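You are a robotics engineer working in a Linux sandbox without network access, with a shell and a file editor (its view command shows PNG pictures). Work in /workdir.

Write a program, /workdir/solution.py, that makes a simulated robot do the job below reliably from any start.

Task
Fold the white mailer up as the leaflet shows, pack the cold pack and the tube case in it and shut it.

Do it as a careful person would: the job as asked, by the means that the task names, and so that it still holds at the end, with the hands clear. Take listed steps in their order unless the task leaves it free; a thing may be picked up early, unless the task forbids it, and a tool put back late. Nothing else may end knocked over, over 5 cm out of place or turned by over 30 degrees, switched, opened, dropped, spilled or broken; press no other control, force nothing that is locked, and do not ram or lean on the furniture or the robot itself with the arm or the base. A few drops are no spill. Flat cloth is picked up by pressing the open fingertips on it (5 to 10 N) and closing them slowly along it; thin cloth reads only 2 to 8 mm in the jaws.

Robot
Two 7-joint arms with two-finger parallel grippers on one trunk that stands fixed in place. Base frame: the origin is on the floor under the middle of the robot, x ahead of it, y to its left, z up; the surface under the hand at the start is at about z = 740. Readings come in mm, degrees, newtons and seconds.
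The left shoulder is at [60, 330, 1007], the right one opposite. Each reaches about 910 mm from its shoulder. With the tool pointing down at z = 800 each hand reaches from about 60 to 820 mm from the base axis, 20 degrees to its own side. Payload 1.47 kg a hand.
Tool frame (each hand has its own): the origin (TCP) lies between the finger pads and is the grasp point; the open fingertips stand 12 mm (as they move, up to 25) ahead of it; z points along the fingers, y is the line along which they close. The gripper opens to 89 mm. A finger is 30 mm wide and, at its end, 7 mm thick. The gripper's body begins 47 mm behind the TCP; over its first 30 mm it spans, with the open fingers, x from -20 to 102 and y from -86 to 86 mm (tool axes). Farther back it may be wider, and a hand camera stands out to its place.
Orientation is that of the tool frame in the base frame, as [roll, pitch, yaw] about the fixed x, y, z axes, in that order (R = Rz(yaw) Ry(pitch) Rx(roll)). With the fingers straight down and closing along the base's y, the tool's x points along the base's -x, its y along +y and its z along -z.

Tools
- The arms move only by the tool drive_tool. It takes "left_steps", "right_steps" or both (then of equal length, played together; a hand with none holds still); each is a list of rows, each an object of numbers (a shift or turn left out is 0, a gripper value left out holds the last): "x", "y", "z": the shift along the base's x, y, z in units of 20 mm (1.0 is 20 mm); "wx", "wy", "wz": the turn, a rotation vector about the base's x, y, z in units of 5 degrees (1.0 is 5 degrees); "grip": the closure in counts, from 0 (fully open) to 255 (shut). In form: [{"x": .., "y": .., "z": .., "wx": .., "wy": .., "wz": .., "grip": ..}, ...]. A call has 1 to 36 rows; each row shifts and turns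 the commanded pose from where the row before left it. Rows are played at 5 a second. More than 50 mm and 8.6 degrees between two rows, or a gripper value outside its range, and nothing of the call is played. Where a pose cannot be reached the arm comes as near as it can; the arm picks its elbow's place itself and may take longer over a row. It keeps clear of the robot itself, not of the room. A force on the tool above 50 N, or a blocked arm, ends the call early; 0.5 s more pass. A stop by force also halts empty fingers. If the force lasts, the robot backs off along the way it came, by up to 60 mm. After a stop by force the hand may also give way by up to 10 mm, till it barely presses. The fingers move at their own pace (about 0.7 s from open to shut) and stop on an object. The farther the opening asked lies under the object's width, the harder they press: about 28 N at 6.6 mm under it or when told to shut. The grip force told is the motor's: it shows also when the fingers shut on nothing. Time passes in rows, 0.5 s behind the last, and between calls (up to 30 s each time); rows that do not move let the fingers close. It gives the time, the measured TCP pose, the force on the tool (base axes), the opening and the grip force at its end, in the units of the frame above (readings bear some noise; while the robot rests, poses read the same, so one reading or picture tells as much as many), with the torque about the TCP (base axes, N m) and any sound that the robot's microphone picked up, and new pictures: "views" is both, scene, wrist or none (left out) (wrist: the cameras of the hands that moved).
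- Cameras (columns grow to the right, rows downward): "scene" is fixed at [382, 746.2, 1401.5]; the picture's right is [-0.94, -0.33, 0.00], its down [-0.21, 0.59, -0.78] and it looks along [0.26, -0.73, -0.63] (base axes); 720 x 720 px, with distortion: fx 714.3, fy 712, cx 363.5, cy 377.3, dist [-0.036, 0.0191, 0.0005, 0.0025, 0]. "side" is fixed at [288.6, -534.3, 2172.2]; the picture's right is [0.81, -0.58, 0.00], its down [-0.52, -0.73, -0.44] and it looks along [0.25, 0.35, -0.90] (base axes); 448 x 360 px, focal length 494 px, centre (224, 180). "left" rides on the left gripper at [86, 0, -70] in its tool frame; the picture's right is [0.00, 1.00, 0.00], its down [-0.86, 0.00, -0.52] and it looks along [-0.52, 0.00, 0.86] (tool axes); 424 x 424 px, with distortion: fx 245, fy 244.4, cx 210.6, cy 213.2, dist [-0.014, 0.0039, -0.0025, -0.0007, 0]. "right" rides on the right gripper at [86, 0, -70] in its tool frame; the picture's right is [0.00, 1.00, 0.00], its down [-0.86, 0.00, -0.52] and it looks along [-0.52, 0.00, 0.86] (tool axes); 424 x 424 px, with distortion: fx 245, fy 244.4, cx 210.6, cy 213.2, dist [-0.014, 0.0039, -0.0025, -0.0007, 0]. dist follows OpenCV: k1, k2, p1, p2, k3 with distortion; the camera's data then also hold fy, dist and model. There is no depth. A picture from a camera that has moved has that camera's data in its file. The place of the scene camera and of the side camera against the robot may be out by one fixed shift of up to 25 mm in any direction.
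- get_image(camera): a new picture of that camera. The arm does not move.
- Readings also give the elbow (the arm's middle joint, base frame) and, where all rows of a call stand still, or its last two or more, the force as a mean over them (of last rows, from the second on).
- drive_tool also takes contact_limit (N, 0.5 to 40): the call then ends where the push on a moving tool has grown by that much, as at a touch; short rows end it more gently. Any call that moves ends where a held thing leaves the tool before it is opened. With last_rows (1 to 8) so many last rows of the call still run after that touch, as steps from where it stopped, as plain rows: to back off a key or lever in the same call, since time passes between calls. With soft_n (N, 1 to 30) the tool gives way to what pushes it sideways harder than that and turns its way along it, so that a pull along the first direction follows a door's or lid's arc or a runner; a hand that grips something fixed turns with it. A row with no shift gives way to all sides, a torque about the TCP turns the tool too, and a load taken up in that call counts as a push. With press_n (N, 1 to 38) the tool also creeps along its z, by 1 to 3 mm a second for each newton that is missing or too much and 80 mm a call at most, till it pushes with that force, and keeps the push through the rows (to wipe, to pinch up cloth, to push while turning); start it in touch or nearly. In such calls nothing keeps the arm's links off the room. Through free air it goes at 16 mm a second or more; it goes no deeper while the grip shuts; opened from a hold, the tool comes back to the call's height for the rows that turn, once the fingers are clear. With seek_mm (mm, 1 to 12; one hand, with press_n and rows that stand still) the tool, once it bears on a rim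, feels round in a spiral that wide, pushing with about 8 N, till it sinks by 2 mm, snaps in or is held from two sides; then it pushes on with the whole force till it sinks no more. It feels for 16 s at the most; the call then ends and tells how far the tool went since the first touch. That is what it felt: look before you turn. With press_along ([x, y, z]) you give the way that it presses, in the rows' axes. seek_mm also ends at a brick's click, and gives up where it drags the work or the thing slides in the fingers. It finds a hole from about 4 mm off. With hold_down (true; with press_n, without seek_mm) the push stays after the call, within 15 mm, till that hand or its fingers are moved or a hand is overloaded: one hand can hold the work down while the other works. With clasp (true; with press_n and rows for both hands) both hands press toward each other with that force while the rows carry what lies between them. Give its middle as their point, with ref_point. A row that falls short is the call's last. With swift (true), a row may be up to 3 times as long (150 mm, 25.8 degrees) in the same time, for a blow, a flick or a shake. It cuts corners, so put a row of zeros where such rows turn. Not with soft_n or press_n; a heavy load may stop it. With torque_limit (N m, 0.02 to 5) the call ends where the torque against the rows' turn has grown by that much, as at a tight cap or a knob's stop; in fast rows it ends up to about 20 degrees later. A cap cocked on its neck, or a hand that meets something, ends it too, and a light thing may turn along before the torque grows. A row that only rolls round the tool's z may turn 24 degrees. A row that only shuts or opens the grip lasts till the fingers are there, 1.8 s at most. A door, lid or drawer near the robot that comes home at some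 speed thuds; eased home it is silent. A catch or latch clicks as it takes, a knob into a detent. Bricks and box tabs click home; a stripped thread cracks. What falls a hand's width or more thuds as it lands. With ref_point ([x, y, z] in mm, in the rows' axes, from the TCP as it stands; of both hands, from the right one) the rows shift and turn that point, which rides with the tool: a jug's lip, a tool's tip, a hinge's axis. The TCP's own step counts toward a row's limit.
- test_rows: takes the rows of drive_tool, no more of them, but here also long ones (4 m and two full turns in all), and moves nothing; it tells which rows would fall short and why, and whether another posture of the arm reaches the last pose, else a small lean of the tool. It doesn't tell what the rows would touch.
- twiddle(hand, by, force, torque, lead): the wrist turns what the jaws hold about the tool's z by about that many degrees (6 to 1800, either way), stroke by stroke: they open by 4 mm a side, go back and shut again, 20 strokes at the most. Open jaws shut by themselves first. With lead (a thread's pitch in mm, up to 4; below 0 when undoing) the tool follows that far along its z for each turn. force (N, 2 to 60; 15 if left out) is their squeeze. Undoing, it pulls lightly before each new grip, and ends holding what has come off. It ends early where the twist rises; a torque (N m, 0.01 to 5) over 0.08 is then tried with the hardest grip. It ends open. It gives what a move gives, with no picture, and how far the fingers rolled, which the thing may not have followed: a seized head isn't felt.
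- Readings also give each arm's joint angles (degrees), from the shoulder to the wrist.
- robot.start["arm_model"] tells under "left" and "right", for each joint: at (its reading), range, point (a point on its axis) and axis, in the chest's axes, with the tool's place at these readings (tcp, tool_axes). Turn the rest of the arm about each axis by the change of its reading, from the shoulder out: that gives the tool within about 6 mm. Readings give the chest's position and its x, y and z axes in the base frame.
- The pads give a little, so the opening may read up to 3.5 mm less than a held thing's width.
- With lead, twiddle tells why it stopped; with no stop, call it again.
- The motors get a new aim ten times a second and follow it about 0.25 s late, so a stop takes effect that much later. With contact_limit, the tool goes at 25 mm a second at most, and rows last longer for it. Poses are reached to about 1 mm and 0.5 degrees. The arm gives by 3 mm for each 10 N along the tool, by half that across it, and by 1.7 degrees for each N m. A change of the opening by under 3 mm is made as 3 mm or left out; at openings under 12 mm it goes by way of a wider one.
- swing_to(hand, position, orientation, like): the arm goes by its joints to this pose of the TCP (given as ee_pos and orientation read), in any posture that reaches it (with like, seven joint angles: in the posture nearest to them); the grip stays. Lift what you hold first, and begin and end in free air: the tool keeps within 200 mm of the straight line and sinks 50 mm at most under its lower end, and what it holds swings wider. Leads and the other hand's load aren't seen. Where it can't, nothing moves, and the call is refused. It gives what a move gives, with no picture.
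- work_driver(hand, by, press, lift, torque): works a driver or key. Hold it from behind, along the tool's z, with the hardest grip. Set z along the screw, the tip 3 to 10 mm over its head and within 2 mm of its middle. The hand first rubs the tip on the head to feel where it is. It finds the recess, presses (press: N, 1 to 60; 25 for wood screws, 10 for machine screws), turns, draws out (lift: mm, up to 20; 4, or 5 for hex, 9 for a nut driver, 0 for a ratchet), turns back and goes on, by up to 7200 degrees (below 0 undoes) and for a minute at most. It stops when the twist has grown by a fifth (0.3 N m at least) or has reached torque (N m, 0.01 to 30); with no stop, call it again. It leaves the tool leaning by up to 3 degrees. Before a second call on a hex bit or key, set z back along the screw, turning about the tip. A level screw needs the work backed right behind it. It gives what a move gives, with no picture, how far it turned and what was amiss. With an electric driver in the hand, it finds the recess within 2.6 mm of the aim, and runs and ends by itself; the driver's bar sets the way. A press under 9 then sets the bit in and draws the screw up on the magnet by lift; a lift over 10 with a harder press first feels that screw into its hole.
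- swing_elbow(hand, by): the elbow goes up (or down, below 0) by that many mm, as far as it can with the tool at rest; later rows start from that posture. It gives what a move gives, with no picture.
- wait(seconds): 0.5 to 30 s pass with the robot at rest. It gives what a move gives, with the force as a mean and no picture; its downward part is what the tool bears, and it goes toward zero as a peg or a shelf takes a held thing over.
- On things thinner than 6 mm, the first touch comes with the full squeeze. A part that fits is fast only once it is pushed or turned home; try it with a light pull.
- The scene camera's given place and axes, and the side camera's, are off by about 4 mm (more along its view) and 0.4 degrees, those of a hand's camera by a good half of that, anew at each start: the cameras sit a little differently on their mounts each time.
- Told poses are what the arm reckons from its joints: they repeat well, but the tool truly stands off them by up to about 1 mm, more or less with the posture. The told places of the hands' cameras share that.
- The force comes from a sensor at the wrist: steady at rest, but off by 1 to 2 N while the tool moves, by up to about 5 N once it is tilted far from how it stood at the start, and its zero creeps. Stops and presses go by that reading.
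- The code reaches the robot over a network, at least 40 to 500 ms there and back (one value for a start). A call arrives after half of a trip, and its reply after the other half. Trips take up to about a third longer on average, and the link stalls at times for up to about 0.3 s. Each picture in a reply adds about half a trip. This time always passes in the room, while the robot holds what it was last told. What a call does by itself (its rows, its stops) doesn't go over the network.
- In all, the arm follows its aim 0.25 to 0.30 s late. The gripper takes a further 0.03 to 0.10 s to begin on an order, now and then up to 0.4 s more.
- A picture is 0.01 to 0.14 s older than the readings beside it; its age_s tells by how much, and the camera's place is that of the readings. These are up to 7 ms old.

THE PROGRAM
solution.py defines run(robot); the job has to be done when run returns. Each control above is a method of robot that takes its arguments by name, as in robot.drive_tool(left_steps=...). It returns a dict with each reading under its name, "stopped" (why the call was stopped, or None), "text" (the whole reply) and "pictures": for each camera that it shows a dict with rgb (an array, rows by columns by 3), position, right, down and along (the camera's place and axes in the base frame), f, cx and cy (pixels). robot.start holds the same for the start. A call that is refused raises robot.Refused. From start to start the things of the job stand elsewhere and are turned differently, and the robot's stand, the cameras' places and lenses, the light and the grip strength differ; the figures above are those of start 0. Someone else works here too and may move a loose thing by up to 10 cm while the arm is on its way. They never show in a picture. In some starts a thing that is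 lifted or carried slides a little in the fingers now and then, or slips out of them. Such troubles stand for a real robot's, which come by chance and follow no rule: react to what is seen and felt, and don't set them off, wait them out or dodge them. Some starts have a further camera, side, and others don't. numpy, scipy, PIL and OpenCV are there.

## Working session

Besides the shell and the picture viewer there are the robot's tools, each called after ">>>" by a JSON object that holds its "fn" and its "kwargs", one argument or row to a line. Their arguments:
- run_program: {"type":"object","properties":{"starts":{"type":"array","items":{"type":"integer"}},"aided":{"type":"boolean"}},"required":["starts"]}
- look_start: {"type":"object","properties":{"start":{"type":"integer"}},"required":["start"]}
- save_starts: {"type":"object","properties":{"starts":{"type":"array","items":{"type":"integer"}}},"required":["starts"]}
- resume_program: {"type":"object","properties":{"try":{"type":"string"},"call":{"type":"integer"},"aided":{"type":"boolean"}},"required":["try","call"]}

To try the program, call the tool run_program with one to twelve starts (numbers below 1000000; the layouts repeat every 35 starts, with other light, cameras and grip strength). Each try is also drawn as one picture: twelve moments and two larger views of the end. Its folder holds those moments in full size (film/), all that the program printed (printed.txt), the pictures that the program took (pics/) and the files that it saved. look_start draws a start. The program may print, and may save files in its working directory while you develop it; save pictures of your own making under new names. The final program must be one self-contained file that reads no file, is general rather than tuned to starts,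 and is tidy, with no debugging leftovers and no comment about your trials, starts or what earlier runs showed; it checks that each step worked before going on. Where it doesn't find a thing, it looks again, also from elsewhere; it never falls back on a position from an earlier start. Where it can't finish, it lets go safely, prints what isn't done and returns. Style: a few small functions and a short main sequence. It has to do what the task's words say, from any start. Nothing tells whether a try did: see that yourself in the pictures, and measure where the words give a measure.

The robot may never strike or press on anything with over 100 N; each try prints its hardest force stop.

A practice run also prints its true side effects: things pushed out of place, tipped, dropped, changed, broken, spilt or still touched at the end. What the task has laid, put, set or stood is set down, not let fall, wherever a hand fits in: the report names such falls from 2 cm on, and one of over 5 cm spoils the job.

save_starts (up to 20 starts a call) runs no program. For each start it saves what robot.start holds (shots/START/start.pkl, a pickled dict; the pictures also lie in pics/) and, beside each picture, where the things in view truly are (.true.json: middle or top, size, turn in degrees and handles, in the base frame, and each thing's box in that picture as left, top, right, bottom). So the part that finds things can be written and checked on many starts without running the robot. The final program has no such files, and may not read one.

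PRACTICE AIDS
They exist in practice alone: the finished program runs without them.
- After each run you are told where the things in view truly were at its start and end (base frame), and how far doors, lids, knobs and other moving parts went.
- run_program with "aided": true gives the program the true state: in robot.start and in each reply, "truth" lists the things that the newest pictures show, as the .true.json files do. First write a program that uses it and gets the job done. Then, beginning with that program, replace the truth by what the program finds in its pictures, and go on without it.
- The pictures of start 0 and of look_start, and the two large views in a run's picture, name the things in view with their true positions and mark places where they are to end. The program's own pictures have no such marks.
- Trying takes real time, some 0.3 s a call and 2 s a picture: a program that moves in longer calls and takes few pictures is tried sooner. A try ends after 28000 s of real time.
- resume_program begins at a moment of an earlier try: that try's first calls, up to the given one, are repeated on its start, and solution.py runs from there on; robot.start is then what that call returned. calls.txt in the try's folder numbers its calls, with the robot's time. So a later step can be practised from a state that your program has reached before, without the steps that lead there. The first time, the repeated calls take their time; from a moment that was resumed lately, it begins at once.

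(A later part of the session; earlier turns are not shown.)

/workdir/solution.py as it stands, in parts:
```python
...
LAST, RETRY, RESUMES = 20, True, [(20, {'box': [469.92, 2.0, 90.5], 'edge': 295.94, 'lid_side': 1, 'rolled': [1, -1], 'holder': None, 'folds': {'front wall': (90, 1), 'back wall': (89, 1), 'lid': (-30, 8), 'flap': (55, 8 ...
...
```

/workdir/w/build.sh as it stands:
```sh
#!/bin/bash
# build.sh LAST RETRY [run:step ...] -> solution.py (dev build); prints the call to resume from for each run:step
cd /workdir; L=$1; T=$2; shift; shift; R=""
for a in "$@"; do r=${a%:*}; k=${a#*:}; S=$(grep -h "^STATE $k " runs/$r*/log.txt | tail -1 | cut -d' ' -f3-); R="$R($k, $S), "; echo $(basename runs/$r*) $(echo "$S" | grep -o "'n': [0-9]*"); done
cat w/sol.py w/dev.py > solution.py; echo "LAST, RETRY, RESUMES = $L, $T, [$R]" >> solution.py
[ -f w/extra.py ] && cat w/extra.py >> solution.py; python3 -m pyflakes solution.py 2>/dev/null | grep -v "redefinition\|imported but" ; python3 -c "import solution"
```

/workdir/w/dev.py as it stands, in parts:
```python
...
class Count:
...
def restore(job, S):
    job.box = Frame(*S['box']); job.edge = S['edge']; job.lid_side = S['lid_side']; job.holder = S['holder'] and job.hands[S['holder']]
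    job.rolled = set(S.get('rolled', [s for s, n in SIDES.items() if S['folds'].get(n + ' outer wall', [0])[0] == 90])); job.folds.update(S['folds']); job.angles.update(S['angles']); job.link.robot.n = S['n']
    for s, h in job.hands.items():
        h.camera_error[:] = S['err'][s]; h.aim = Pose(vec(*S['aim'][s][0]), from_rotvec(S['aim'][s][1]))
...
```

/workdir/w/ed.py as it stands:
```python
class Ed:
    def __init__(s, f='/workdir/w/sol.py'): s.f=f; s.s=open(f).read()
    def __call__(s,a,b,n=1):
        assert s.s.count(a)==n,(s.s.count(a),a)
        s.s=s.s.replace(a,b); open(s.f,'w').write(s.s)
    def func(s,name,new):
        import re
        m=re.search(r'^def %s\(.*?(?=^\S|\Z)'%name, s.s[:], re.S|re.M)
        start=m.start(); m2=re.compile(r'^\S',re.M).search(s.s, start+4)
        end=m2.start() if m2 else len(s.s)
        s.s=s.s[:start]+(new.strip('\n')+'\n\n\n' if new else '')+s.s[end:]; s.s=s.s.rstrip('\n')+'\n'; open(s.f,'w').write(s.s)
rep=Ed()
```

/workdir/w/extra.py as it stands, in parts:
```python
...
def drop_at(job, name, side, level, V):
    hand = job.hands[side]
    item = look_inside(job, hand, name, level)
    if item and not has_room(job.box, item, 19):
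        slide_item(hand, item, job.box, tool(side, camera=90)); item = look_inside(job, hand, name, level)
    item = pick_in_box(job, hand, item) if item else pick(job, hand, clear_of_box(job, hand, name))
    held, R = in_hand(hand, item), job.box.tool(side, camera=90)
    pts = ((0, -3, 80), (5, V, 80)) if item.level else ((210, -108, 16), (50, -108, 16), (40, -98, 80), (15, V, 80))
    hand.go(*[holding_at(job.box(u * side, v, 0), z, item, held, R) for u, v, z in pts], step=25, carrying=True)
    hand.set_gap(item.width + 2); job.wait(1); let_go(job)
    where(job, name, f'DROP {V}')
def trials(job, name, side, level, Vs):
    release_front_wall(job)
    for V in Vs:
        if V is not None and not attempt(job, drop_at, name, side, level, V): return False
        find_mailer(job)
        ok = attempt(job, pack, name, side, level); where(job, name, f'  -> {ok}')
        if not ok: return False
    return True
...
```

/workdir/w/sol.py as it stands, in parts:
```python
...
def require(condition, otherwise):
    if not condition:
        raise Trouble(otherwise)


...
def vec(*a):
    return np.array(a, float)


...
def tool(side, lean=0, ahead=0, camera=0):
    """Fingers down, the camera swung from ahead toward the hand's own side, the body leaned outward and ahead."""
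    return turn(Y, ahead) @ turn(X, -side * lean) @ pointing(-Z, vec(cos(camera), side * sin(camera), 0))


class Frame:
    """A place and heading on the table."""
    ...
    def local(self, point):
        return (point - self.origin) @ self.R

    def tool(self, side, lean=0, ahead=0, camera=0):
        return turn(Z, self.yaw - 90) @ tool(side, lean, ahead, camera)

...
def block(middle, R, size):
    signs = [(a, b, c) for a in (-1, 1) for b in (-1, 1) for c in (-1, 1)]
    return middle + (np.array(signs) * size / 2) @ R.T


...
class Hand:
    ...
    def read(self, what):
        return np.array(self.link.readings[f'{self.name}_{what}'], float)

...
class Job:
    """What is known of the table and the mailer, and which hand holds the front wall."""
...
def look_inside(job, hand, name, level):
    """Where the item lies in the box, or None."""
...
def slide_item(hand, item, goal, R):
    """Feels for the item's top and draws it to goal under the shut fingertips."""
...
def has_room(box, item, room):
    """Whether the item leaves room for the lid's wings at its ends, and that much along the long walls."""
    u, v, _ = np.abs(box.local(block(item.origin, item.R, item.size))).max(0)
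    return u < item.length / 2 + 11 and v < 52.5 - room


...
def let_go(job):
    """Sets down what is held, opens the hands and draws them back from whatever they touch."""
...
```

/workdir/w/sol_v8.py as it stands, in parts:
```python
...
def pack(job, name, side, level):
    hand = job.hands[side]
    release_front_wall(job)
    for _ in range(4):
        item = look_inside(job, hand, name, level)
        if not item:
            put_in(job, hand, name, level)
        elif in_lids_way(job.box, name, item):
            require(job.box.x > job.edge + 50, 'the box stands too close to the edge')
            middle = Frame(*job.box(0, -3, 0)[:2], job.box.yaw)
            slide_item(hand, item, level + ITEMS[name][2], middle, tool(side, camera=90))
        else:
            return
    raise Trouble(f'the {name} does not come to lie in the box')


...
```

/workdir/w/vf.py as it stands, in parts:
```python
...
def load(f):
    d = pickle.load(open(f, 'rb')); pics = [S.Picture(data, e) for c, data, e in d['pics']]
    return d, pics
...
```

```bash
cd /workdir; sed -n '/^DROP -25/,/^DROP -75/p' runs/086_start74/log.txt | grep -v "swing\|\] r \[" | sed 's/ J\[.*\]//; s/sd \[.*//' | cut -c1-130
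```

```text
DROP -25 cold pack (array([ 8., 22., 11.]), -93.0, 0) box [467.0, 1.0] 90.0 t 754.6
  fit #377 ok [469.1   0.7  90.3] moved [-0.5 -0.6  0.3] err [ 2.1 -0.3  0.3] 
  fit #380 ok [467.1   1.7  90.3] moved [-2.1  1.  -0. ] err [0.1 0.7 0.3] 
  fit #383 ok [467.    1.8  90.1] moved [-0.1  0.2 -0.1] err [-0.   0.8  0.1] 
   #384 drive t770 l [538   2 974] F[-0.3 -0.1 -0.1] w88.8 g0 
  item cold pack (array([445. ,   8. ,  88.8]), True) ([445.0, 9.0, 751.0], -93.0, 0)
   #386 drive t772 l [ 406  155 1033] F[0.1 0.2 0.1] w0.0 g19 
   #387 drive t774 l [445   7 854] F[-0.1 -0.2  0.5] w0.0 g19 
   #388 drive t778 l [446   8 788] F[0.3 0.  0.5] w0.0 g19 stopped in row 14 (left hand): the force on the tool changed by as much
   #389 drive t779 l [446   7 786] F[0.1 1.1 5. ] w0.0 g19 
   #390 drive t781 l [467   2 784] F[-2.   0.4  4.9] w0.0 g21 
   #391 drive t782 l [466   2 851] F[-0.1  0.6  0. ] w0.0 g20 
   #392 drive t783 l [467   2 965] F[-0.3  0.4  0.1] w0.0 g20 
  fit #395 ok [466.7   1.7  90.2] moved [-0.3 -0.2  0.1] err [-0.3  0.7  0.2] 
   #396 drive t787 l [537   2 975] F[-0.1  0.1  0.4] w88.8 g0 
  item cold pack (array([461.2,   3.2,  93.8]), True) ([461.0, 4.0, 751.0], -87.0, 0)
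   #398 drive t790 l [ 406  156 1033] F[-0.3 -0.3  0.3] w0.0 g20 
   #399 drive t792 l [461   3 855] F[-0.1  0.5  0.2] w0.0 g20 
   #400 drive t796 l [461   3 785] F[ 0.2 -0.1  0.6] w0.0 g20 
   #401 drive t797 l [461   3 784] F[-1.7  2.   6.4] w0.0 g21 
   #402 drive t798 l [467   2 784] F[-1.5  1.3  4.6] w0.0 g21 
   #403 drive t799 l [467   2 852] F[ 0.  -0.5  0. ] w0.0 g20 
   #404 drive t800 l [466   2 963] F[ 0.3  0.4 -0.3] w0.0 g20 
  fit #407 ok [466.6   1.6  90.4] moved [-0.1 -0.   0.1] err [-0.4  0.6  0.4] 
   #408 drive t805 l [536   3 974] F[0.1 0.1 0.1] w88.8 g0 
  item cold pack (array([466.8,   0.8,  90.2]), True) ([466.0, 3.0, 751.0], -90.0, 0)
   #410 drive t808 l [ 405  155 1032] F[-0.1 -0.2  0.4] w0.0 g20 
   #411 drive t811 l [466   0 849] F[0.  0.1 0.3] w0.0 g20 
   #412 drive t813 l [466   0 849] F[0.1 0.  0.2] w67.2 g0 
   #413 drive t816 l [468   0 776] F[1.  1.3 7. ] w67.2 g1 
   #414 drive t819 l [466   0 773] F[0.5 0.7 3.7] w55.2 g26 
   #415 drive t820 l [466   1 788] F[ 0.2  0.  -0.3] w55.2 g26 
  in hand [ 3.1 -3.4  3.2] est [466.7   3.9 767.5] ([466.0, 3.0, 767.0], -90.0, 1)
   #417 drive t821 l [468   0 796] F[ 0.  -0.3 -0.7] w55.2 g26 
   #418 drive t823 l [469   0 776] F[ 0.  -0.3  0.6] w55.2 g26 stopped in row 7 (left hand): the force on the tool changed by as m
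   #419 drive t824 l [469   0 778] F[ 0.1 -0.3 -0.8] w55.2 g27 
   #420 drive t826 l [469   0 778] F[ 0.1 -0.4  0. ] w58.8 g0 
   #421 drive t830 l [530 172 894] F[ 0.4 -0.5  0.3] w59.1 g0 
  fit #424 ok [462.9   1.1  89.4] moved [-3.7 -0.5 -1. ] err [-0.1  0.1 -0.6] 
   #425 drive t834 l [532   0 974] F[-0.2 -0.1 -0.4] w88.8 g0 
  item cold pack (array([470.8,  -2.2,  89.9]), True) ([470.0, 1.0, 751.0], -90.0, 0)
   #427 drive t835 l [ 402  154 1032] F[ 0.  -0.8  0.1] w0.0 g22 
  -> True cold pack (array([ 0., -7., 11.]), -90.0, 0) box [463.0, 1.0] 90.0 t 835.4
  fit #432 ok [462.9   1.   89.7] moved [ 0.  -0.1  0.3] err [-0.1 -0.  -0.3] 
   #433 drive t839 l [532   1 974] F[ 0.2 -0.2  0.2] w88.8 g0 
  item cold pack (array([470.4,  -2.3,  89.8]), True) ([470.0, 1.0, 751.0], -90.0, 0)
   #435 drive t842 l [ 402  155 1032] F[ 0.4 -0.2  0.5] w0.0 g19 
   #436 drive t845 l [469  -4 854] F[0.3 0.1 0.5] w0.0 g19 
   #437 drive t848 l [469  -3 784] F[ 0.2 -0.1  0.3] w0.0 g18 
   #438 drive t849 l [469  -3 784] F[-1.7  1.7  6.3] w0.0 g20 
   #439 drive t850 l [464  -1 784] F[ 1.3 -0.1  4.9] w0.0 g21 
   #440 drive t852 l [462   0 852] F[0.4 0.4 0.3] w0.0 g19 
   #441 drive t853 l [463   1 964] F[0.4 0.  0.5] w0.0 g19 
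  fit #444 ok [462.7   1.3  89.8] moved [-0.2  0.3  0.1] err [-0.3  0.3 -0.2] 
   #445 drive t857 l [532   1 974] F[0.2 0.  0.4] w88.8 g0 
  item cold pack (array([464.5,   0.8,  88. ]), True) ([464.0, 3.0, 751.0], -93.0, 0)
   #447 drive t859 l [ 402  155 1032] F[-0.1 -0.2  0.3] w0.0 g21 
   #448 drive t862 l [464   1 848] F[0.3 0.1 0.3] w0.0 g22 
   #449 drive t864 l [464   1 848] F[ 0.2 -0.1  0.4] w67.2 g0 
   #450 drive t868 l [465   0 776] F[0.9 0.8 7.6] w67.2 g0 
   #451 drive t870 l [464   0 773] F[0.6 0.1 2.5] w55.2 g26 
   #452 drive t870 l [463   1 788] F[ 0.4  0.1 -0.5] w55.2 g26 
  in hand [-0.4 -1.2  3.3] est [464.5   0.4 765.2] ([463.0, 2.0, 767.0], -93.0, 1)
   #454 drive t872 l [514   8 851] F[ 0.2  0.1 -0.6] w55.2 g26 
   #455 drive t874 l [514   8 851] F[0.2 0.1 0.2] w57.3 g0 
TROUBLE None
   #458 drive t878 l [514   8 851] F[0.1 0.1 0.1] w67.2 g0 
   #459 drive t880 l [514  12 922] F[ 0.2 -0.1  0.8] w67.2 g0 
   #460 drive t881 l [ 514   11 1023] F[0.3 0.6 0.1] w67.2 g0 
   #461 drive t883 r [ 403 -152 1032] F[-0.6  1.2  0.4] w9.9 g0 
   #462 drive t885 r [ 403 -178 1097] F[-0.5  1.3  0.4] w9.9 g0 
   #463 drive t886 r [ 403 -178 1097] F[-0.4  1.4  0.3] w9.9 g0 
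DROP -52 cold pack (array([  34., -128.,    8.]), -107.0, 180) box [460.0, 1.0] 89.0 t 885.5
  fit #470 ok [461.4   0.3  89. ] moved [-1.3 -1.  -0.7] err [ 1.4 -0.7  0. ] 
  fit #473 ok [459.9   1.2  89. ] moved [-1.4  0.8 -0. ] err [-0.1  0.2  0. ] 
  fit #476 ok [459.7   1.4  89. ] moved [-0.2  0.2 -0. ] err [-0.3  0.4  0. ] 
   #477 drive t902 l [530   1 975] F[ 0.2 -0.1  0.1] w88.8 g0 
  item cold pack (array([590.3,  36.3,  73.2]), True) ([589.0, 33.0, 748.0], -107.0, 180)
   #479 drive t904 l [ 400  155 1032] F[0.2 0.1 0.4] w0.0 g20 
  item cold pack (array([590.4,  36.1,  73.1]), True) ([589.0, 33.0, 748.0], -107.0, 180)
   #480 drive t909 l [590  37 854] F[ 0.2 -0.1  0.2] w0.0 g20 
   #481 drive t913 l [590  37 781] F[0.8 0.5 2.7] w0.0 g19 
   #482 drive t915 l [590  37 781] F[-0.7  1.1  4.7] w0.0 g21 
   #483 drive t916 l [617  35 782] F[-1.4  0.4  5. ] w0.0 g21 
   #484 drive t918 l [617  36 849] F[0.4 0.1 0.4] w0.0 g20 
   #485 drive t919 l [617  35 964] F[ 0.  -0.1  0.7] w0.0 g19 
  fit #488 ok [460.1   1.2  88.9] moved [ 0.3 -0.2 -0.1] err [ 0.1  0.2 -0.1] 
  item cold pack (array([615.8,  36.2,  68.2]), True) ([614.0, 32.0, 748.0], -112.0, 180)
   #490 drive t927 l [616  36 874] F[-0.1 -0.3  0.5] w88.8 g0 
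  item cold pack (array([616.4,  34.7,  67.8]), True) ([614.0, 32.0, 748.0], -112.0, 180)
   #492 drive t928 l [616  34 799] F[-0.4  0.2  0.3] w88.8 g0 
  item cold pack (array([617.1,  34.8,  67.7]), True) ([614.0, 32.0, 748.0], -112.0, 180)
   #494 drive t929 l [616  34 799] F[-0.3  0.1  0.5] w78.9 g0 
   #495 drive t931 l [617  34 769] F[0.2 0.2 0.1] w78.9 g0 
   #496 drive t933 l [617  34 769] F[0.2 0.2 0.5] w54.9 g27 
   #497 drive t934 l [617  35 786] F[ 0.2  0.2 -0.3] w54.9 g26 
  in hand [-1.1 -1.  -1.4] est [616.   33.7 762. ] ([616.0, 32.0, 765.0], -112.0, 180)
   #499 drive t938 l [570  90 787] F[-0.1 -0.2 -0.7] w54.9 g27 
   #500 drive t938 r [ 400 -153 1032] F[-0.4  1.2  0.3] w0.0 g22 
  fit #501 ok [460.4   1.9  89. ] moved [0.3 0.7 0. ] err [ 0.4  0.9 -0. ] 
  in hand [-0.6 -1.  -0.8] est [569.7  89.6 764.5] ([570.0, 87.0, 767.0], -91.0, 178)
   #503 drive t942 l [464   3 799] F[ 0.3  0.1 -1. ] w54.9 g26 
   #504 drive t944 l [464   2 776] F[ 0.7 -0.3  2.2] w54.9 g27 
   #505 drive t946 l [464   2 775] F[ 0.1 -0.1  1. ] w59.1 g1 
   #506 drive t950 l [528 171 894] F[0.3 0.3 0. ] w59.1 g0 
  fit #509 ok [457.2   1.6  89.7] moved [-3.1 -0.3  0.7] err [ 0.2  0.6 -0.3] 
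   #510 drive t954 l [527   1 972] F[0.2 0.1 0. ] w88.8 g0 
  item cold pack (array([462.1,   0.9,  88.6]), True) ([461.0, -1.0, 751.0], -92.0, 180)
   #512 drive t956 l [ 396  156 1031] F[-0.3 -0.2  0.8] w0.0 g19 
  -> True cold pack (array([-2., -4., 11.]), -92.0, 180) box [457.0, 1.0] 90.0 t 955.9
  fit #517 ok [457.1   1.5  89.9] moved [-0.2 -0.   0.2] err [ 0.1  0.5 -0.1] 
   #518 drive t959 r [528   1 974] F[0.5 0.5 0.9] w88.8 g0 
  item tube case None ([484.0, -464.0, 751.0], -6.0, 0)
   #520 drive t961 r [ 397 -153 1032] F[-0.5  1.1  0.1] w0.0 g21 
  item tube case (array([ 518.2, -439.5,   90.1]), True) ([484.0, -464.0, 751.0], -6.0, 0)
   #522 drive t966 r [ 519 -440  874] F[0.3 0.3 0.3] w88.8 g0 
  item tube case (array([ 485.3, -462.7,  174.1]), True) ([484.0, -464.0, 751.0], -6.0, 0)
   #524 drive t968 r [ 485 -463  874] F[0.2 0.3 0.2] w88.8 g0 
  item tube case (array([ 484.2, -461.7,  174.1]), True) ([484.0, -464.0, 751.0], -6.0, 0)
   #526 drive t970 r [ 485 -461  800] F[0.6 0.5 0.4] w88.8 g0 
  item tube case (array([ 484.1, -462.3,  174.1]), True) ([484.0, -464.0, 751.0], -6.0, 0)
   #528 drive t971 r [ 484 -461  800] F[0.2 0.3 0.4] w71.7 g0 
   #529 drive t973 r [ 484 -461  771] F[0.4 0.3 0.3] w71.7 g0 
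   #530 drive t975 r [ 484 -461  771] F[0.4 0.3 0.5] w48.0 g26 
   #531 drive t976 r [ 484 -461  786] F[ 0.3  0.5 -0.5] w48.0 g26 
  in hand [-0.9 -1.5 -2. ] est [ 483.2 -461.6  763.7] ([484.0, -461.0, 767.0], -6.0, 0)
   #533 drive t981 r [532 -14 854] F[ 0.4  0.6 -0.7] w48.0 g26 
   #534 drive t983 r [532 -14 854] F[0.5 0.3 0.2] w50.1 g0 
TROUBLE None
   #537 drive t988 l [ 397  156 1032] F[0.  0.  0.4] w9.9 g0 
   #538 drive t989 l [ 396  182 1097] F[ 0.2 -0.2  0.3] w9.9 g0 
   #539 drive t990 l [ 397  182 1096] F[ 0.2 -0.2  0.2] w9.9 g0 
   #540 drive t992 r [532 -14 854] F[0.4 0.3 0.2] w60.0 g0 
   #541 drive t993 r [532 -12 923] F[0.4 0.3 0. ] w60.0 g0 
   #542 drive t995 r [ 532  -11 1023] F[ 0.4  0.2 -0.1] w60.0 g0 
DROP -75 tube case (array([-12., -82.,  24.]), -103.0, 90) box [457.0, 1.0] 90.0 t 994.6
```

```bash
cd /workdir; sed -n '/^DROP -75/,$p' runs/086_start74/log.txt | grep -v "swing\|\] r \[\|  fit\| l \[" | sed 's/ J\[.*\]//; s/sd \[.*//' | cut -c1-130
cat w/trials.py > w/extra.py; cat >> w/extra.py <<'E'
def run(robot):
    global JOB
    JOB = job = Job(Count(robot))
    _, S = min(RESUMES, key=lambda r: abs(r[1]['t'] - robot.start['time_s'])); restore(job, S)
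    let_go(job)
    try: trials(job, 'cold pack', 1, 3, [None])
    except Exception: print(traceback.format_exc())
E
w/build.sh 20 True 076_start74:20
```

```text
DROP -75 tube case (array([-12., -82.,  24.]), -103.0, 90) box [457.0, 1.0] 90.0 t 994.6
   #556 drive t1010 r [527   1 974] F[0.2 0.3 0.2] w88.8 g0 
  item tube case (array([538.8, -21.2,  78.2]), False) ([539.0, -11.0, 764.0], -103.0, 90)
   #558 drive t1012 r [ 396 -152 1032] F[-0.5  1.4  0.2] w0.0 g20 
  item tube case (array([541.8,  14.2,  77.7]), True) ([539.0, -11.0, 764.0], -103.0, 90)
   #559 drive t1016 r [541  14 854] F[0.3 0.5 0.7] w0.0 g19 
   #560 drive t1018 r [541  14 813] F[0.3 0.5 1.2] w0.0 g20 stopped in row 11 (right hand): the force on the tool changed by as mu
   #561 drive t1020 r [541  15 812] F[-1.  -0.7  5.6] w0.0 g21 
   #562 drive t1023 r [615  14 812] F[-0.9  0.1  5.3] w0.0 g21 
   #563 drive t1024 r [613  14 879] F[0.2 0.2 0. ] w0.0 g20 
   #564 drive t1026 r [614  14 964] F[0.5 0.5 0. ] w0.0 g19 
  item tube case (array([611.8, -12.1,  76.2]), False) ([612.0, -11.0, 764.0], -103.0, 90)
   #569 drive t1033 r [612 -12 874] F[0.5 0.6 0.5] w88.8 g0 
  item tube case (array([612.5,  -9.6,  76.4]), False) ([612.0, -11.0, 764.0], -103.0, 90)
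   #571 drive t1034 r [613  -9 826] F[0.5 0.5 0.3] w88.8 g0 
  item tube case (array([613.5,  -9.9,  77. ]), False) ([612.0, -11.0, 764.0], -103.0, 90)
   #573 drive t1036 r [613 -10 827] F[0.3 0.4 0.4] w45.9 g0 
   #574 drive t1037 r [613 -10 796] F[0.5 0.2 0.4] w45.9 g0 
   #575 drive t1039 r [613 -10 796] F[0.5 0.3 0.3] w21.9 g27 
   #576 drive t1040 r [612 -10 813] F[ 0.4  0.3 -0.5] w21.9 g26 
  in hand [1.3 2.7 7.5] est [612.2 -10.9 785.6] ([612.0, -11.0, 780.0], -103.0, 90)
   #578 drive t1044 r [565 -92 807] F[ 0.3  0.4 -0.4] w21.9 g26 
  in hand [0.6 5.1 5.5] est [564.5 -88.1 777.7] ([564.0, -89.0, 775.0], -90.0, 90)
   #582 drive t1049 r [460  -2 835] F[0.2 0.2 0.3] w21.9 g26 
   #583 drive t1051 r [460  -2 817] F[0.2 0.4 1.3] w21.9 g26 stopped in row 7 (right hand): the force on the tool changed by as mu
   #584 drive t1052 r [460  -2 818] F[0.1 0.3 0.4] w21.9 g26 
   #585 drive t1054 r [460  -2 818] F[0.2 0.2 1. ] w33.9 g0 
   #586 drive t1058 r [ 521 -170  894] F[0.5 0.5 0.3] w33.9 g0 
   #590 drive t1062 r [526   2 973] F[0.8 0.5 0.5] w88.8 g0 
  item tube case (array([414.8,   2.9,  89.2]), True) ([420.0, 0.0, 781.0], -90.0, 76)
   #592 drive t1064 r [ 395 -152 1032] F[-0.3  1.6  0.3] w0.0 g22 
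   #593 drive t1066 r [414   4 854] F[0.5 0.5 0.4] w0.0 g22 
   #594 drive t1068 r [414   4 830] F[0.1 0.6 1. ] w0.0 g22 stopped in row 7 (right hand): the force on the tool changed by as muc
   #595 drive t1069 r [414   4 830] F[-0.9 -0.3  5.4] w0.0 g22 
   #596 drive t1072 r [457   2 832] F[-1.6  0.5  5.6] w0.0 g22 
   #597 drive t1073 r [456   0 899] F[0.6 0.3 0.2] w0.0 g22 
   #598 drive t1074 r [456   1 965] F[0.4 0.4 0.2] w0.0 g22 
   #602 drive t1078 r [528   2 974] F[ 0.4  0.3 -0.1] w88.8 g0 
  item tube case (array([454.3,   2.1,  95.6]), False) ([456.0, -1.0, 784.0], -87.0, 90)
   #604 drive t1080 r [ 396 -152 1032] F[0.  1.5 0.2] w0.0 g20 
   #605 drive t1083 r [454   2 850] F[0.4 0.5 0.1] w0.0 g20 
   #606 drive t1085 r [454   2 850] F[0.6 0.5 0.1] w33.9 g0 
   #607 drive t1087 r [455   3 817] F[0.3 0.5 0.4] w33.9 g0 
   #608 drive t1088 r [455   3 817] F[0.4 0.4 0.4] w21.9 g27 
   #609 drive t1089 r [454   3 832] F[ 0.4  0.3 -0.7] w21.9 g26 
  in hand [-2.   3.8  9.5] est [454.1   4.1 804.4] ([455.0, -2.0, 800.0], -84.0, 90)
   #611 drive t1092 r [458  -4 832] F[0.  0.5 0.4] w21.9 g26 
   #612 drive t1095 r [458  -4 808] F[0.1 0.4 0.3] w21.9 g26 
   #613 drive t1097 r [458  -4 808] F[0.2 0.5 1. ] w33.9 g0 
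   #614 drive t1101 r [ 520 -169  894] F[0.3 0.3 0.4] w33.9 g0 
   #618 drive t1106 r [527   1 974] F[0.5 0.4 0.1] w88.8 g0 
  item tube case (array([431. ,  -0.8,  89.6]), True) ([429.0, -2.0, 767.0], -90.0, 142)
   #620 drive t1108 r [ 398 -152 1032] F[-0.3  1.5  0.1] w0.0 g21 
   #621 drive t1111 r [431   0 854] F[0.5 0.4 0.1] w0.0 g23 
   #622 drive t1114 r [432   0 810] F[0.6 0.3 0.2] w0.0 g22 stopped in row 10 (right hand): the force on the tool changed by as mu
   #623 drive t1115 r [432   0 806] F[-1.6  0.1  6.2] w0.0 g22 
   #624 drive t1117 r [457   2 806] F[-1.1  0.1  5.3] w0.0 g20 
   #625 drive t1118 r [457   1 874] F[0.5 0.2 0. ] w0.0 g22 
   #626 drive t1120 r [456   2 963] F[0.5 0.5 0.3] w0.0 g22 
   #630 drive t1125 r [526   1 973] F[0.6 0.4 0. ] w88.8 g0 
  item tube case (array([448.7,   1.1,  88.8]), True) ([447.0, 0.0, 771.0], -91.0, 180)
   #632 drive t1128 r [ 396 -152 1032] F[-0.1  1.3  0.1] w0.0 g21 
  -> True tube case (array([-1., 10., 31.]), -91.0, 180) box [457.0, 1.0] 90.0 t 1128.0
   #638 drive t1132 r [525   0 974] F[0.7 0.3 0.1] w88.8 g0 
  item tube case (array([449.1,   1.6,  88.7]), True) ([447.0, 0.0, 771.0], -91.0, 180)
   #640 drive t1134 r [ 395 -152 1033] F[-0.6  1.1  0.2] w0.0 g22 
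   #641 drive t1138 r [449   2 849] F[0.6 0.4 0.3] w0.0 g22 
   #642 drive t1140 r [449   2 849] F[0.4 0.5 0.1] w60.3 g0 
   #643 drive t1142 r [448   2 790] F[1.1 0.7 1.9] w60.3 g1 
   #644 drive t1144 r [449   2 791] F[0.5 0.3 2.8] w48.0 g27 
   #645 drive t1145 r [448   2 806] F[ 0.5  0.5 -0.5] w48.0 g26 
  in hand [ 2.2 -4.2  1.1] est [449.   -0.6 786.4] ([448.0, 0.0, 786.0], -91.0, 179)
   #647 drive t1147 r [501  -2 850] F[ 0.5  0.6 -0.5] w48.0 g27 
   #648 drive t1149 r [501  -2 851] F[0.4 0.6 0.2] w50.1 g0 
TROUBLE None
   #654 drive t1157 r [501  -2 851] F[0.5 0.6 0.2] w60.0 g0 
   #655 drive t1159 r [501  -3 921] F[ 0.4  0.4 -0.1] w60.0 g0 
   #656 drive t1160 r [ 501   -3 1022] F[ 0.6  0.6 -0.5] w60.0 g0 
DROP -45 tube case (array([-2., 26., 25.]), -90.0, 30) box [453.0, 1.0] 90.0 t 1160.2
   #670 drive t1176 r [522   1 974] F[0.3 0.5 0.3] w88.8 g0 
  item tube case (array([430.3,   1. ,  89.9]), True) ([427.0, -1.0, 765.0], -90.0, 30)
   #672 drive t1178 r [ 392 -153 1032] F[-0.2  1.6 -0.2] w0.0 g22 
   #673 drive t1180 r [430   1 854] F[0.3 0.8 0.3] w0.0 g22 
   #674 drive t1183 r [430   1 806] F[0.3 0.6 0.1] w0.0 g22 
   #675 drive t1184 r [430   1 806] F[-1.4 -0.7  6. ] w0.0 g22 
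   #676 drive t1186 r [453   2 806] F[-0.4  0.3  5.1] w0.0 g21 
   #677 drive t1188 r [453   2 872] F[0.3 0.5 0.3] w0.0 g22 
   #678 drive t1189 r [453   1 965] F[0.4 0.5 0.2] w0.0 g22 
   #682 drive t1193 r [522   1 974] F[0.4 0.6 0.4] w88.8 g0 
  item tube case (array([443.8,   2. ,  89.3]), True) ([443.0, 1.0, 771.0], -90.0, 0)
   #684 drive t1195 r [ 392 -153 1033] F[-0.1  1.4 -0.1] w0.0 g19 
   #685 drive t1198 r [444   1 849] F[0.6 0.6 0.1] w0.0 g20 
   #686 drive t1200 r [444   1 849] F[0.5 0.6 0.2] w60.3 g0 
   #687 drive t1203 r [444   1 817] F[ 0.3 -0.5  1.6] w60.3 g0 stopped in row 9 (right hand): the force on the tool changed by as 
TROUBLE Trouble('the fingers meet something at the tube case')
   #692 drive t1210 r [443   1 818] F[0.3 0.6 0.1] w70.5 g0 
   #693 drive t1211 r [443   1 888] F[0.5 0.4 0.1] w70.5 g0 
   #694 drive t1213 r [ 444    1 1024] F[0.3 0.4 0.2] w70.5 g0 
   #706 drive t1229 r [517   1 974] F[0.3 0.5 0.3] w88.8 g0 
  item tube case (array([438.8,   1.3,  89.9]), True) ([437.0, 0.0, 771.0], -90.0, 0)
   #708 drive t1231 r [ 386 -153 1032] F[-0.4  1.6 -0.3] w0.0 g22 
   #709 drive t1235 r [439   1 849] F[0.4 0.6 0.1] w0.0 g22 
   #710 drive t1236 r [439   1 849] F[0.3 0.6 0.1] w60.3 g0 
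   #711 drive t1239 r [439   1 818] F[ 0.3 -0.1  1.6] w60.3 g0 stopped in row 9 (right hand): the force on the tool changed by as 
TROUBLE Trouble('the fingers meet something at the tube case')
   #716 drive t1246 r [439   1 818] F[0.7 0.6 0.1] w70.5 g0 
   #717 drive t1248 r [439   2 887] F[0.5 0.5 0.1] w70.5 g0 
   #718 drive t1249 r [ 438    2 1024] F[ 0.4  0.4 -0.2] w70.5 g0 
   #730 drive t1265 r [513   0 974] F[0.4 0.6 0.2] w88.8 g0 
  item tube case (array([435.1,   1.5,  90. ]), True) ([434.0, 0.0, 771.0], -90.0, 0)
   #732 drive t1268 r [ 384 -153 1032] F[-0.3  1.4  0. ] w0.0 g21 
   #733 drive t1271 r [435   2 849] F[0.3 0.5 0.2] w0.0 g22 
   #734 drive t1272 r [435   1 849] F[0.4 0.5 0.1] w60.0 g0 
   #735 drive t1276 r [435   1 790] F[1.1 0.6 1.6] w60.3 g0 
   #736 drive t1277 r [436   2 791] F[1.2 0.7 2.8] w48.0 g26 
   #737 drive t1278 r [436   2 806] F[ 0.6  0.5 -0.3] w48.0 g26 
  in hand [ 3.  -6.5  2.9] est [435.1  -1.6 788.7] ([435.0, 0.0, 786.0], -90.0, 1)
   #739 drive t1280 r [446   4 814] F[ 0.5  0.4 -0.5] w48.0 g26 
   #740 drive t1282 r [447   3 793] F[0.3 0.5 0.8] w48.0 g26 stopped in row 7 (right hand): the force on the tool changed by as mu
   #741 drive t1282 r [446   4 795] F[ 0.2  0.6 -0.5] w48.0 g26 
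   #742 drive t1284 r [446   4 795] F[0.4 0.5 0.2] w51.9 g0 
   #743 drive t1288 r [ 507 -168  894] F[0.7 0.3 0. ] w51.9 g0 
   #747 drive t1293 r [510   1 975] F[ 0.7  0.5 -0.1] w88.8 g0 
  item tube case (array([447.4,   6.1,  90.3]), True) ([447.0, 4.0, 771.0], -89.0, 0)
   #749 drive t1296 r [ 381 -153 1032] F[-0.2  1.5  0.1] w0.0 g18 
  -> True tube case (array([ 3., -5., 31.]), -89.0, 0) box [442.0, 1.0] 90.0 t 1295.6
076_start74 'n': 279
```

>>> {"fn": "resume_program", "kwargs": {
  "try": "076_start74",
  "call": 279,
  "aided": true
}}

```text
start 74: the program ran to its end; ended at 702 s after 56 calls; force stops 0; side effects: none; picture: runs/087_start74/film.png
truly, at the start (base frame, mm): white mailer middle [406.0, -47.0, 741.0], turned -76.0 degrees; cold pack middle [601.0, 326.0, 748.0], turned 172.0 degrees; white mailer inside top [410.0, -46.0, 743.0], turned -76.0 degrees; tube case middle [483.0, -349.0, 751.0], turned -6.0 degrees; white mailer right inner wall middle [454.0, -235.0, 741.0], turned to 0.0 degrees (shut 90.0, open 0.0); white mailer right wall top middle [446.0, -201.0, 741.0], turned to 0.0 degrees (shut 90.0, open 0.0); white mailer right outer wall middle [437.0, -168.0, 741.0], turned to -0.0 degrees (shut 90.0, open 0.0); white mailer right front ear middle [353.0, -178.0, 741.0], turned to -0.0 degrees (shut 90.0, open 0.0); white mailer right back ear middle [516.0, -136.0, 741.0], turned to 0.0 degrees (shut 90.0, open 0.0); white mailer left inner wall middle [357.0, 141.0, 741.0], turned to 0.0 degrees (shut 90.0, open 0.0); white mailer left back ear middle [459.0, 85.0, 741.0], turned to 0.0 degrees (shut 90.0, open 0.0); white mailer left wall top middle [366.0, 108.0, 741.0], turned to 0.0 degrees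 (shut 90.0, open 0.0); white mailer left outer wall middle [375.0, 74.0, 741.0], turned to -0.0 degrees (shut 90.0, open 0.0); white mailer left lid wing middle [544.0, 98.0, 741.0], turned to 0.0 degrees (shut 90.0, open 0.0); white mailer right lid wing middle [596.0, -106.0, 741.0], turned to 0.0 degrees (shut 90.0, open 0.0); white mailer front wall middle [323.0, -68.0, 741.0], turned to 0.0 degrees (shut 90.0, open 0.0)
truly, at the end (base frame, mm): white mailer middle [470.0, 1.0, 741.0], turned 90.0 degrees; cold pack middle [484.0, -1.0, 751.0], turned -90.0 degrees; white mailer inside top [466.0, 1.0, 743.0], turned 90.0 degrees; tube case middle [484.0, -464.0, 751.0], turned -6.0 degrees; white mailer left lid wing middle [407.0, -82.0, 861.0], turned to 89.0 degrees (shut 90.0, open 0.0); white mailer right lid wing middle [407.0, 80.0, 861.0], turned to 96.2 degrees (shut 90.0, open 0.0); white mailer tuck flap middle [368.0, 1.0, 921.0], turned to 47.7 degrees (shut 90.0, open 0.0); white mailer lid middle [387.0, 1.0, 849.0], turned to -30.8 degrees (shut 90.0, open 0.0); white mailer right wall top middle [469.0, 91.0, 805.0], turned to 80.0 degrees (shut 90.0, open 0.0); white mailer left wall top middle [470.0, -89.0, 805.0], turned to 80.6 degrees (shut 90.0, open 0.0); white mailer right back ear middle [439.0, 91.0, 772.0], turned to 89.5 degrees (shut 90.0, open 0.0); white mailer right outer wall middle [469.0, 95.0, 773.0], turned to 89.6 degrees (shut 90.0, open 0.0); white mailer right inner wall middle [469.0, 87.0, 775.0], turned to 99.2 degrees (shut 90.0, open 0.0); white mailer left outer wall middle [470.0, -92.0, 773.0], turned to 89.6 degrees (shut 90.0, open 0.0); white mailer left inner wall middle [470.0, -85.0, 775.0], turned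 to 98.7 degrees (shut 90.0, open 0.0); white mailer right front ear middle [499.0, 91.0, 771.0], turned to 89.5 degrees (shut 90.0, open 0.0)
truly, parts that move: white mailer right inner wall turns from 90 (shut) to 0 (open) degrees: 0 at the start, 0 to 99.2 on the way, 99.2 at the end; white mailer right wall top turns from 90 (shut) to 0 (open) degrees: 0 at the start, 0 to 80 on the way, 80 at the end; white mailer right outer wall turns from 90 (shut) to 0 (open) degrees: -0 at the start, -0 to 89.6 on the way, 89.6 at the end; white mailer right front ear turns from 90 (shut) to 0 (open) degrees: -0 at the start, -0 to 89.5 on the way, 89.5 at the end; white mailer right back ear turns from 90 (shut) to 0 (open) degrees: 0 at the start, 0 to 89.5 on the way, 89.5 at the end; white mailer left inner wall turns from 90 (shut) to 0 (open) degrees: 0 at the start, 0 to 98.7 on the way, 98.7 at the end; white mailer left back ear turns from 90 (shut) to 0 (open) degrees: 0 at the start, 0 to 89.5 on the way, 89.5 at the end; white mailer left wall top turns from 90 (shut) to 0 (open) degrees: 0 at the start, 0 to 80.6 on the way, 80.6 at the end
  -> True cold pack (array([ -2., -14.,  11.]), -90.0, 180) box [470.0, 1.0] 90.0 t 701.3
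```

```bash
cd /workdir/w; python3 - <<'E'
from ed import rep
rep.func('has_room','''def centred(item, middle, slack):
    """Whether the item lies within slack of middle across the box, and its ends clear of the lid's wings."""
    u, v, _ = np.abs(middle.local(block(item.origin, item.R, item.size))).max(0) - item.size / 2
    return u < 11 and v < slack
''')
rep("""    for _ in range(6):
        item = look_inside(job, hand, name, level)
        done = item and item.flat and set_down
        if item and not has_room(job.box, item, 4 if done else 19):
            require(job.box.x > job.edge + 50, 'the box stands too close to the edge')
            slide_item(hand, item, job.box, tool(side, camera=90))
""","""    for _ in range(8):
        item = look_inside(job, hand, name, level)
        done, middle = item and item.flat and set_down, Frame(*job.box(0, -3, 0)[:2], job.box.yaw)
        if item and not centred(item, middle, 18 if done else 7):
            require(job.box.x > job.edge + 40, 'the box stands too close to the edge')
            slide_item(hand, item, middle, tool(side, camera=90))
""")
rep("(-3, 0) if item.flat else (14, np","(-3, 0) if item.flat else (7, np")
E
cd /workdir; python3 - <<'E'
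s=open('w/trials.py').read()
s=s.replace("""    if item and not has_room(job.box, item, 19):
        slide_item(hand, item, job.box, tool(side, camera=90));""","""    middle = Frame(*job.box(0, -3, 0)[:2], job.box.yaw)
    if item and not centred(item, middle, 7):
        slide_item(hand, item, middle, tool(side, camera=90));""")
open('w/trials.py','w').write(s)
import json,glob
C={}
for s in (6,11,0,16,17,24,9,22):
    f=sorted(glob.glob(f'shots/{s}/pics/*scene*.true.json'))[0]
    T=json.load(open(f)); T=T if isinstance(T,list) else T.get('things',T)
    C[s]=[t['centre'][:2] for t in T if t['name']=='white mailer'][0]
V={6:([-57,-52],[-98,-75]),11:([-75,-48],[-70,-45]),0:([-68,-52],[-75,-40]),16:([-52,-62],[-62,-52]),17:([-57,-44],[-45,-72]),24:([-75,-36],[-48,-78]),9:([-54,-78],[-56,-42]),22:([-50,-72],[-74,-36])}
open('w/extra.py','w').write(open('w/trials.py').read()+f'''
DROPS = {[(C[s],V[s]) for s in C]}
_steps = steps
def do_trials(job, *a):
    assert trials(job, *a)
def steps(job):
    S = _steps(job)
    c = [t for t in job.link.robot.start['truth'] if t['name'] == 'white mailer'][0]['centre'][:2]
    Vc, Vt = min(DROPS, key=lambda d: np.linalg.norm(vec(*d[0]) - c))[1]
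    S[14], S[15] = (do_trials, 'cold pack', 1, 3, Vc), (do_trials, 'tube case', -1, 20, Vt)
    return S
''')
E
w/build.sh 20 True; python3 w/lint.py w/sol.py; grep -n "^DROPS" solution.py; cp w/sol.py w/sol_v9.py
```

```text
unused run
1514:DROPS = [([684.0, -31.0], ([-57, -52], [-98, -75])), ([609.0, -3.0], ([-75, -48], [-70, -45])), ([611.0, 19.0], ([-68, -52], [-75, -40])), ([596.0, 60.0], ([-52, -62], [-62, -52])), ([589.0, 20.0], ([-57, -44], [-45, -72])), ([636.0, 158.0], ([-75, -36], [-48, -78])), ([547.0, 40.0], ([-54, -78], [-56, -42])), ([523.0, 208.0], ([-50, -72], [-74, -36]))]
```

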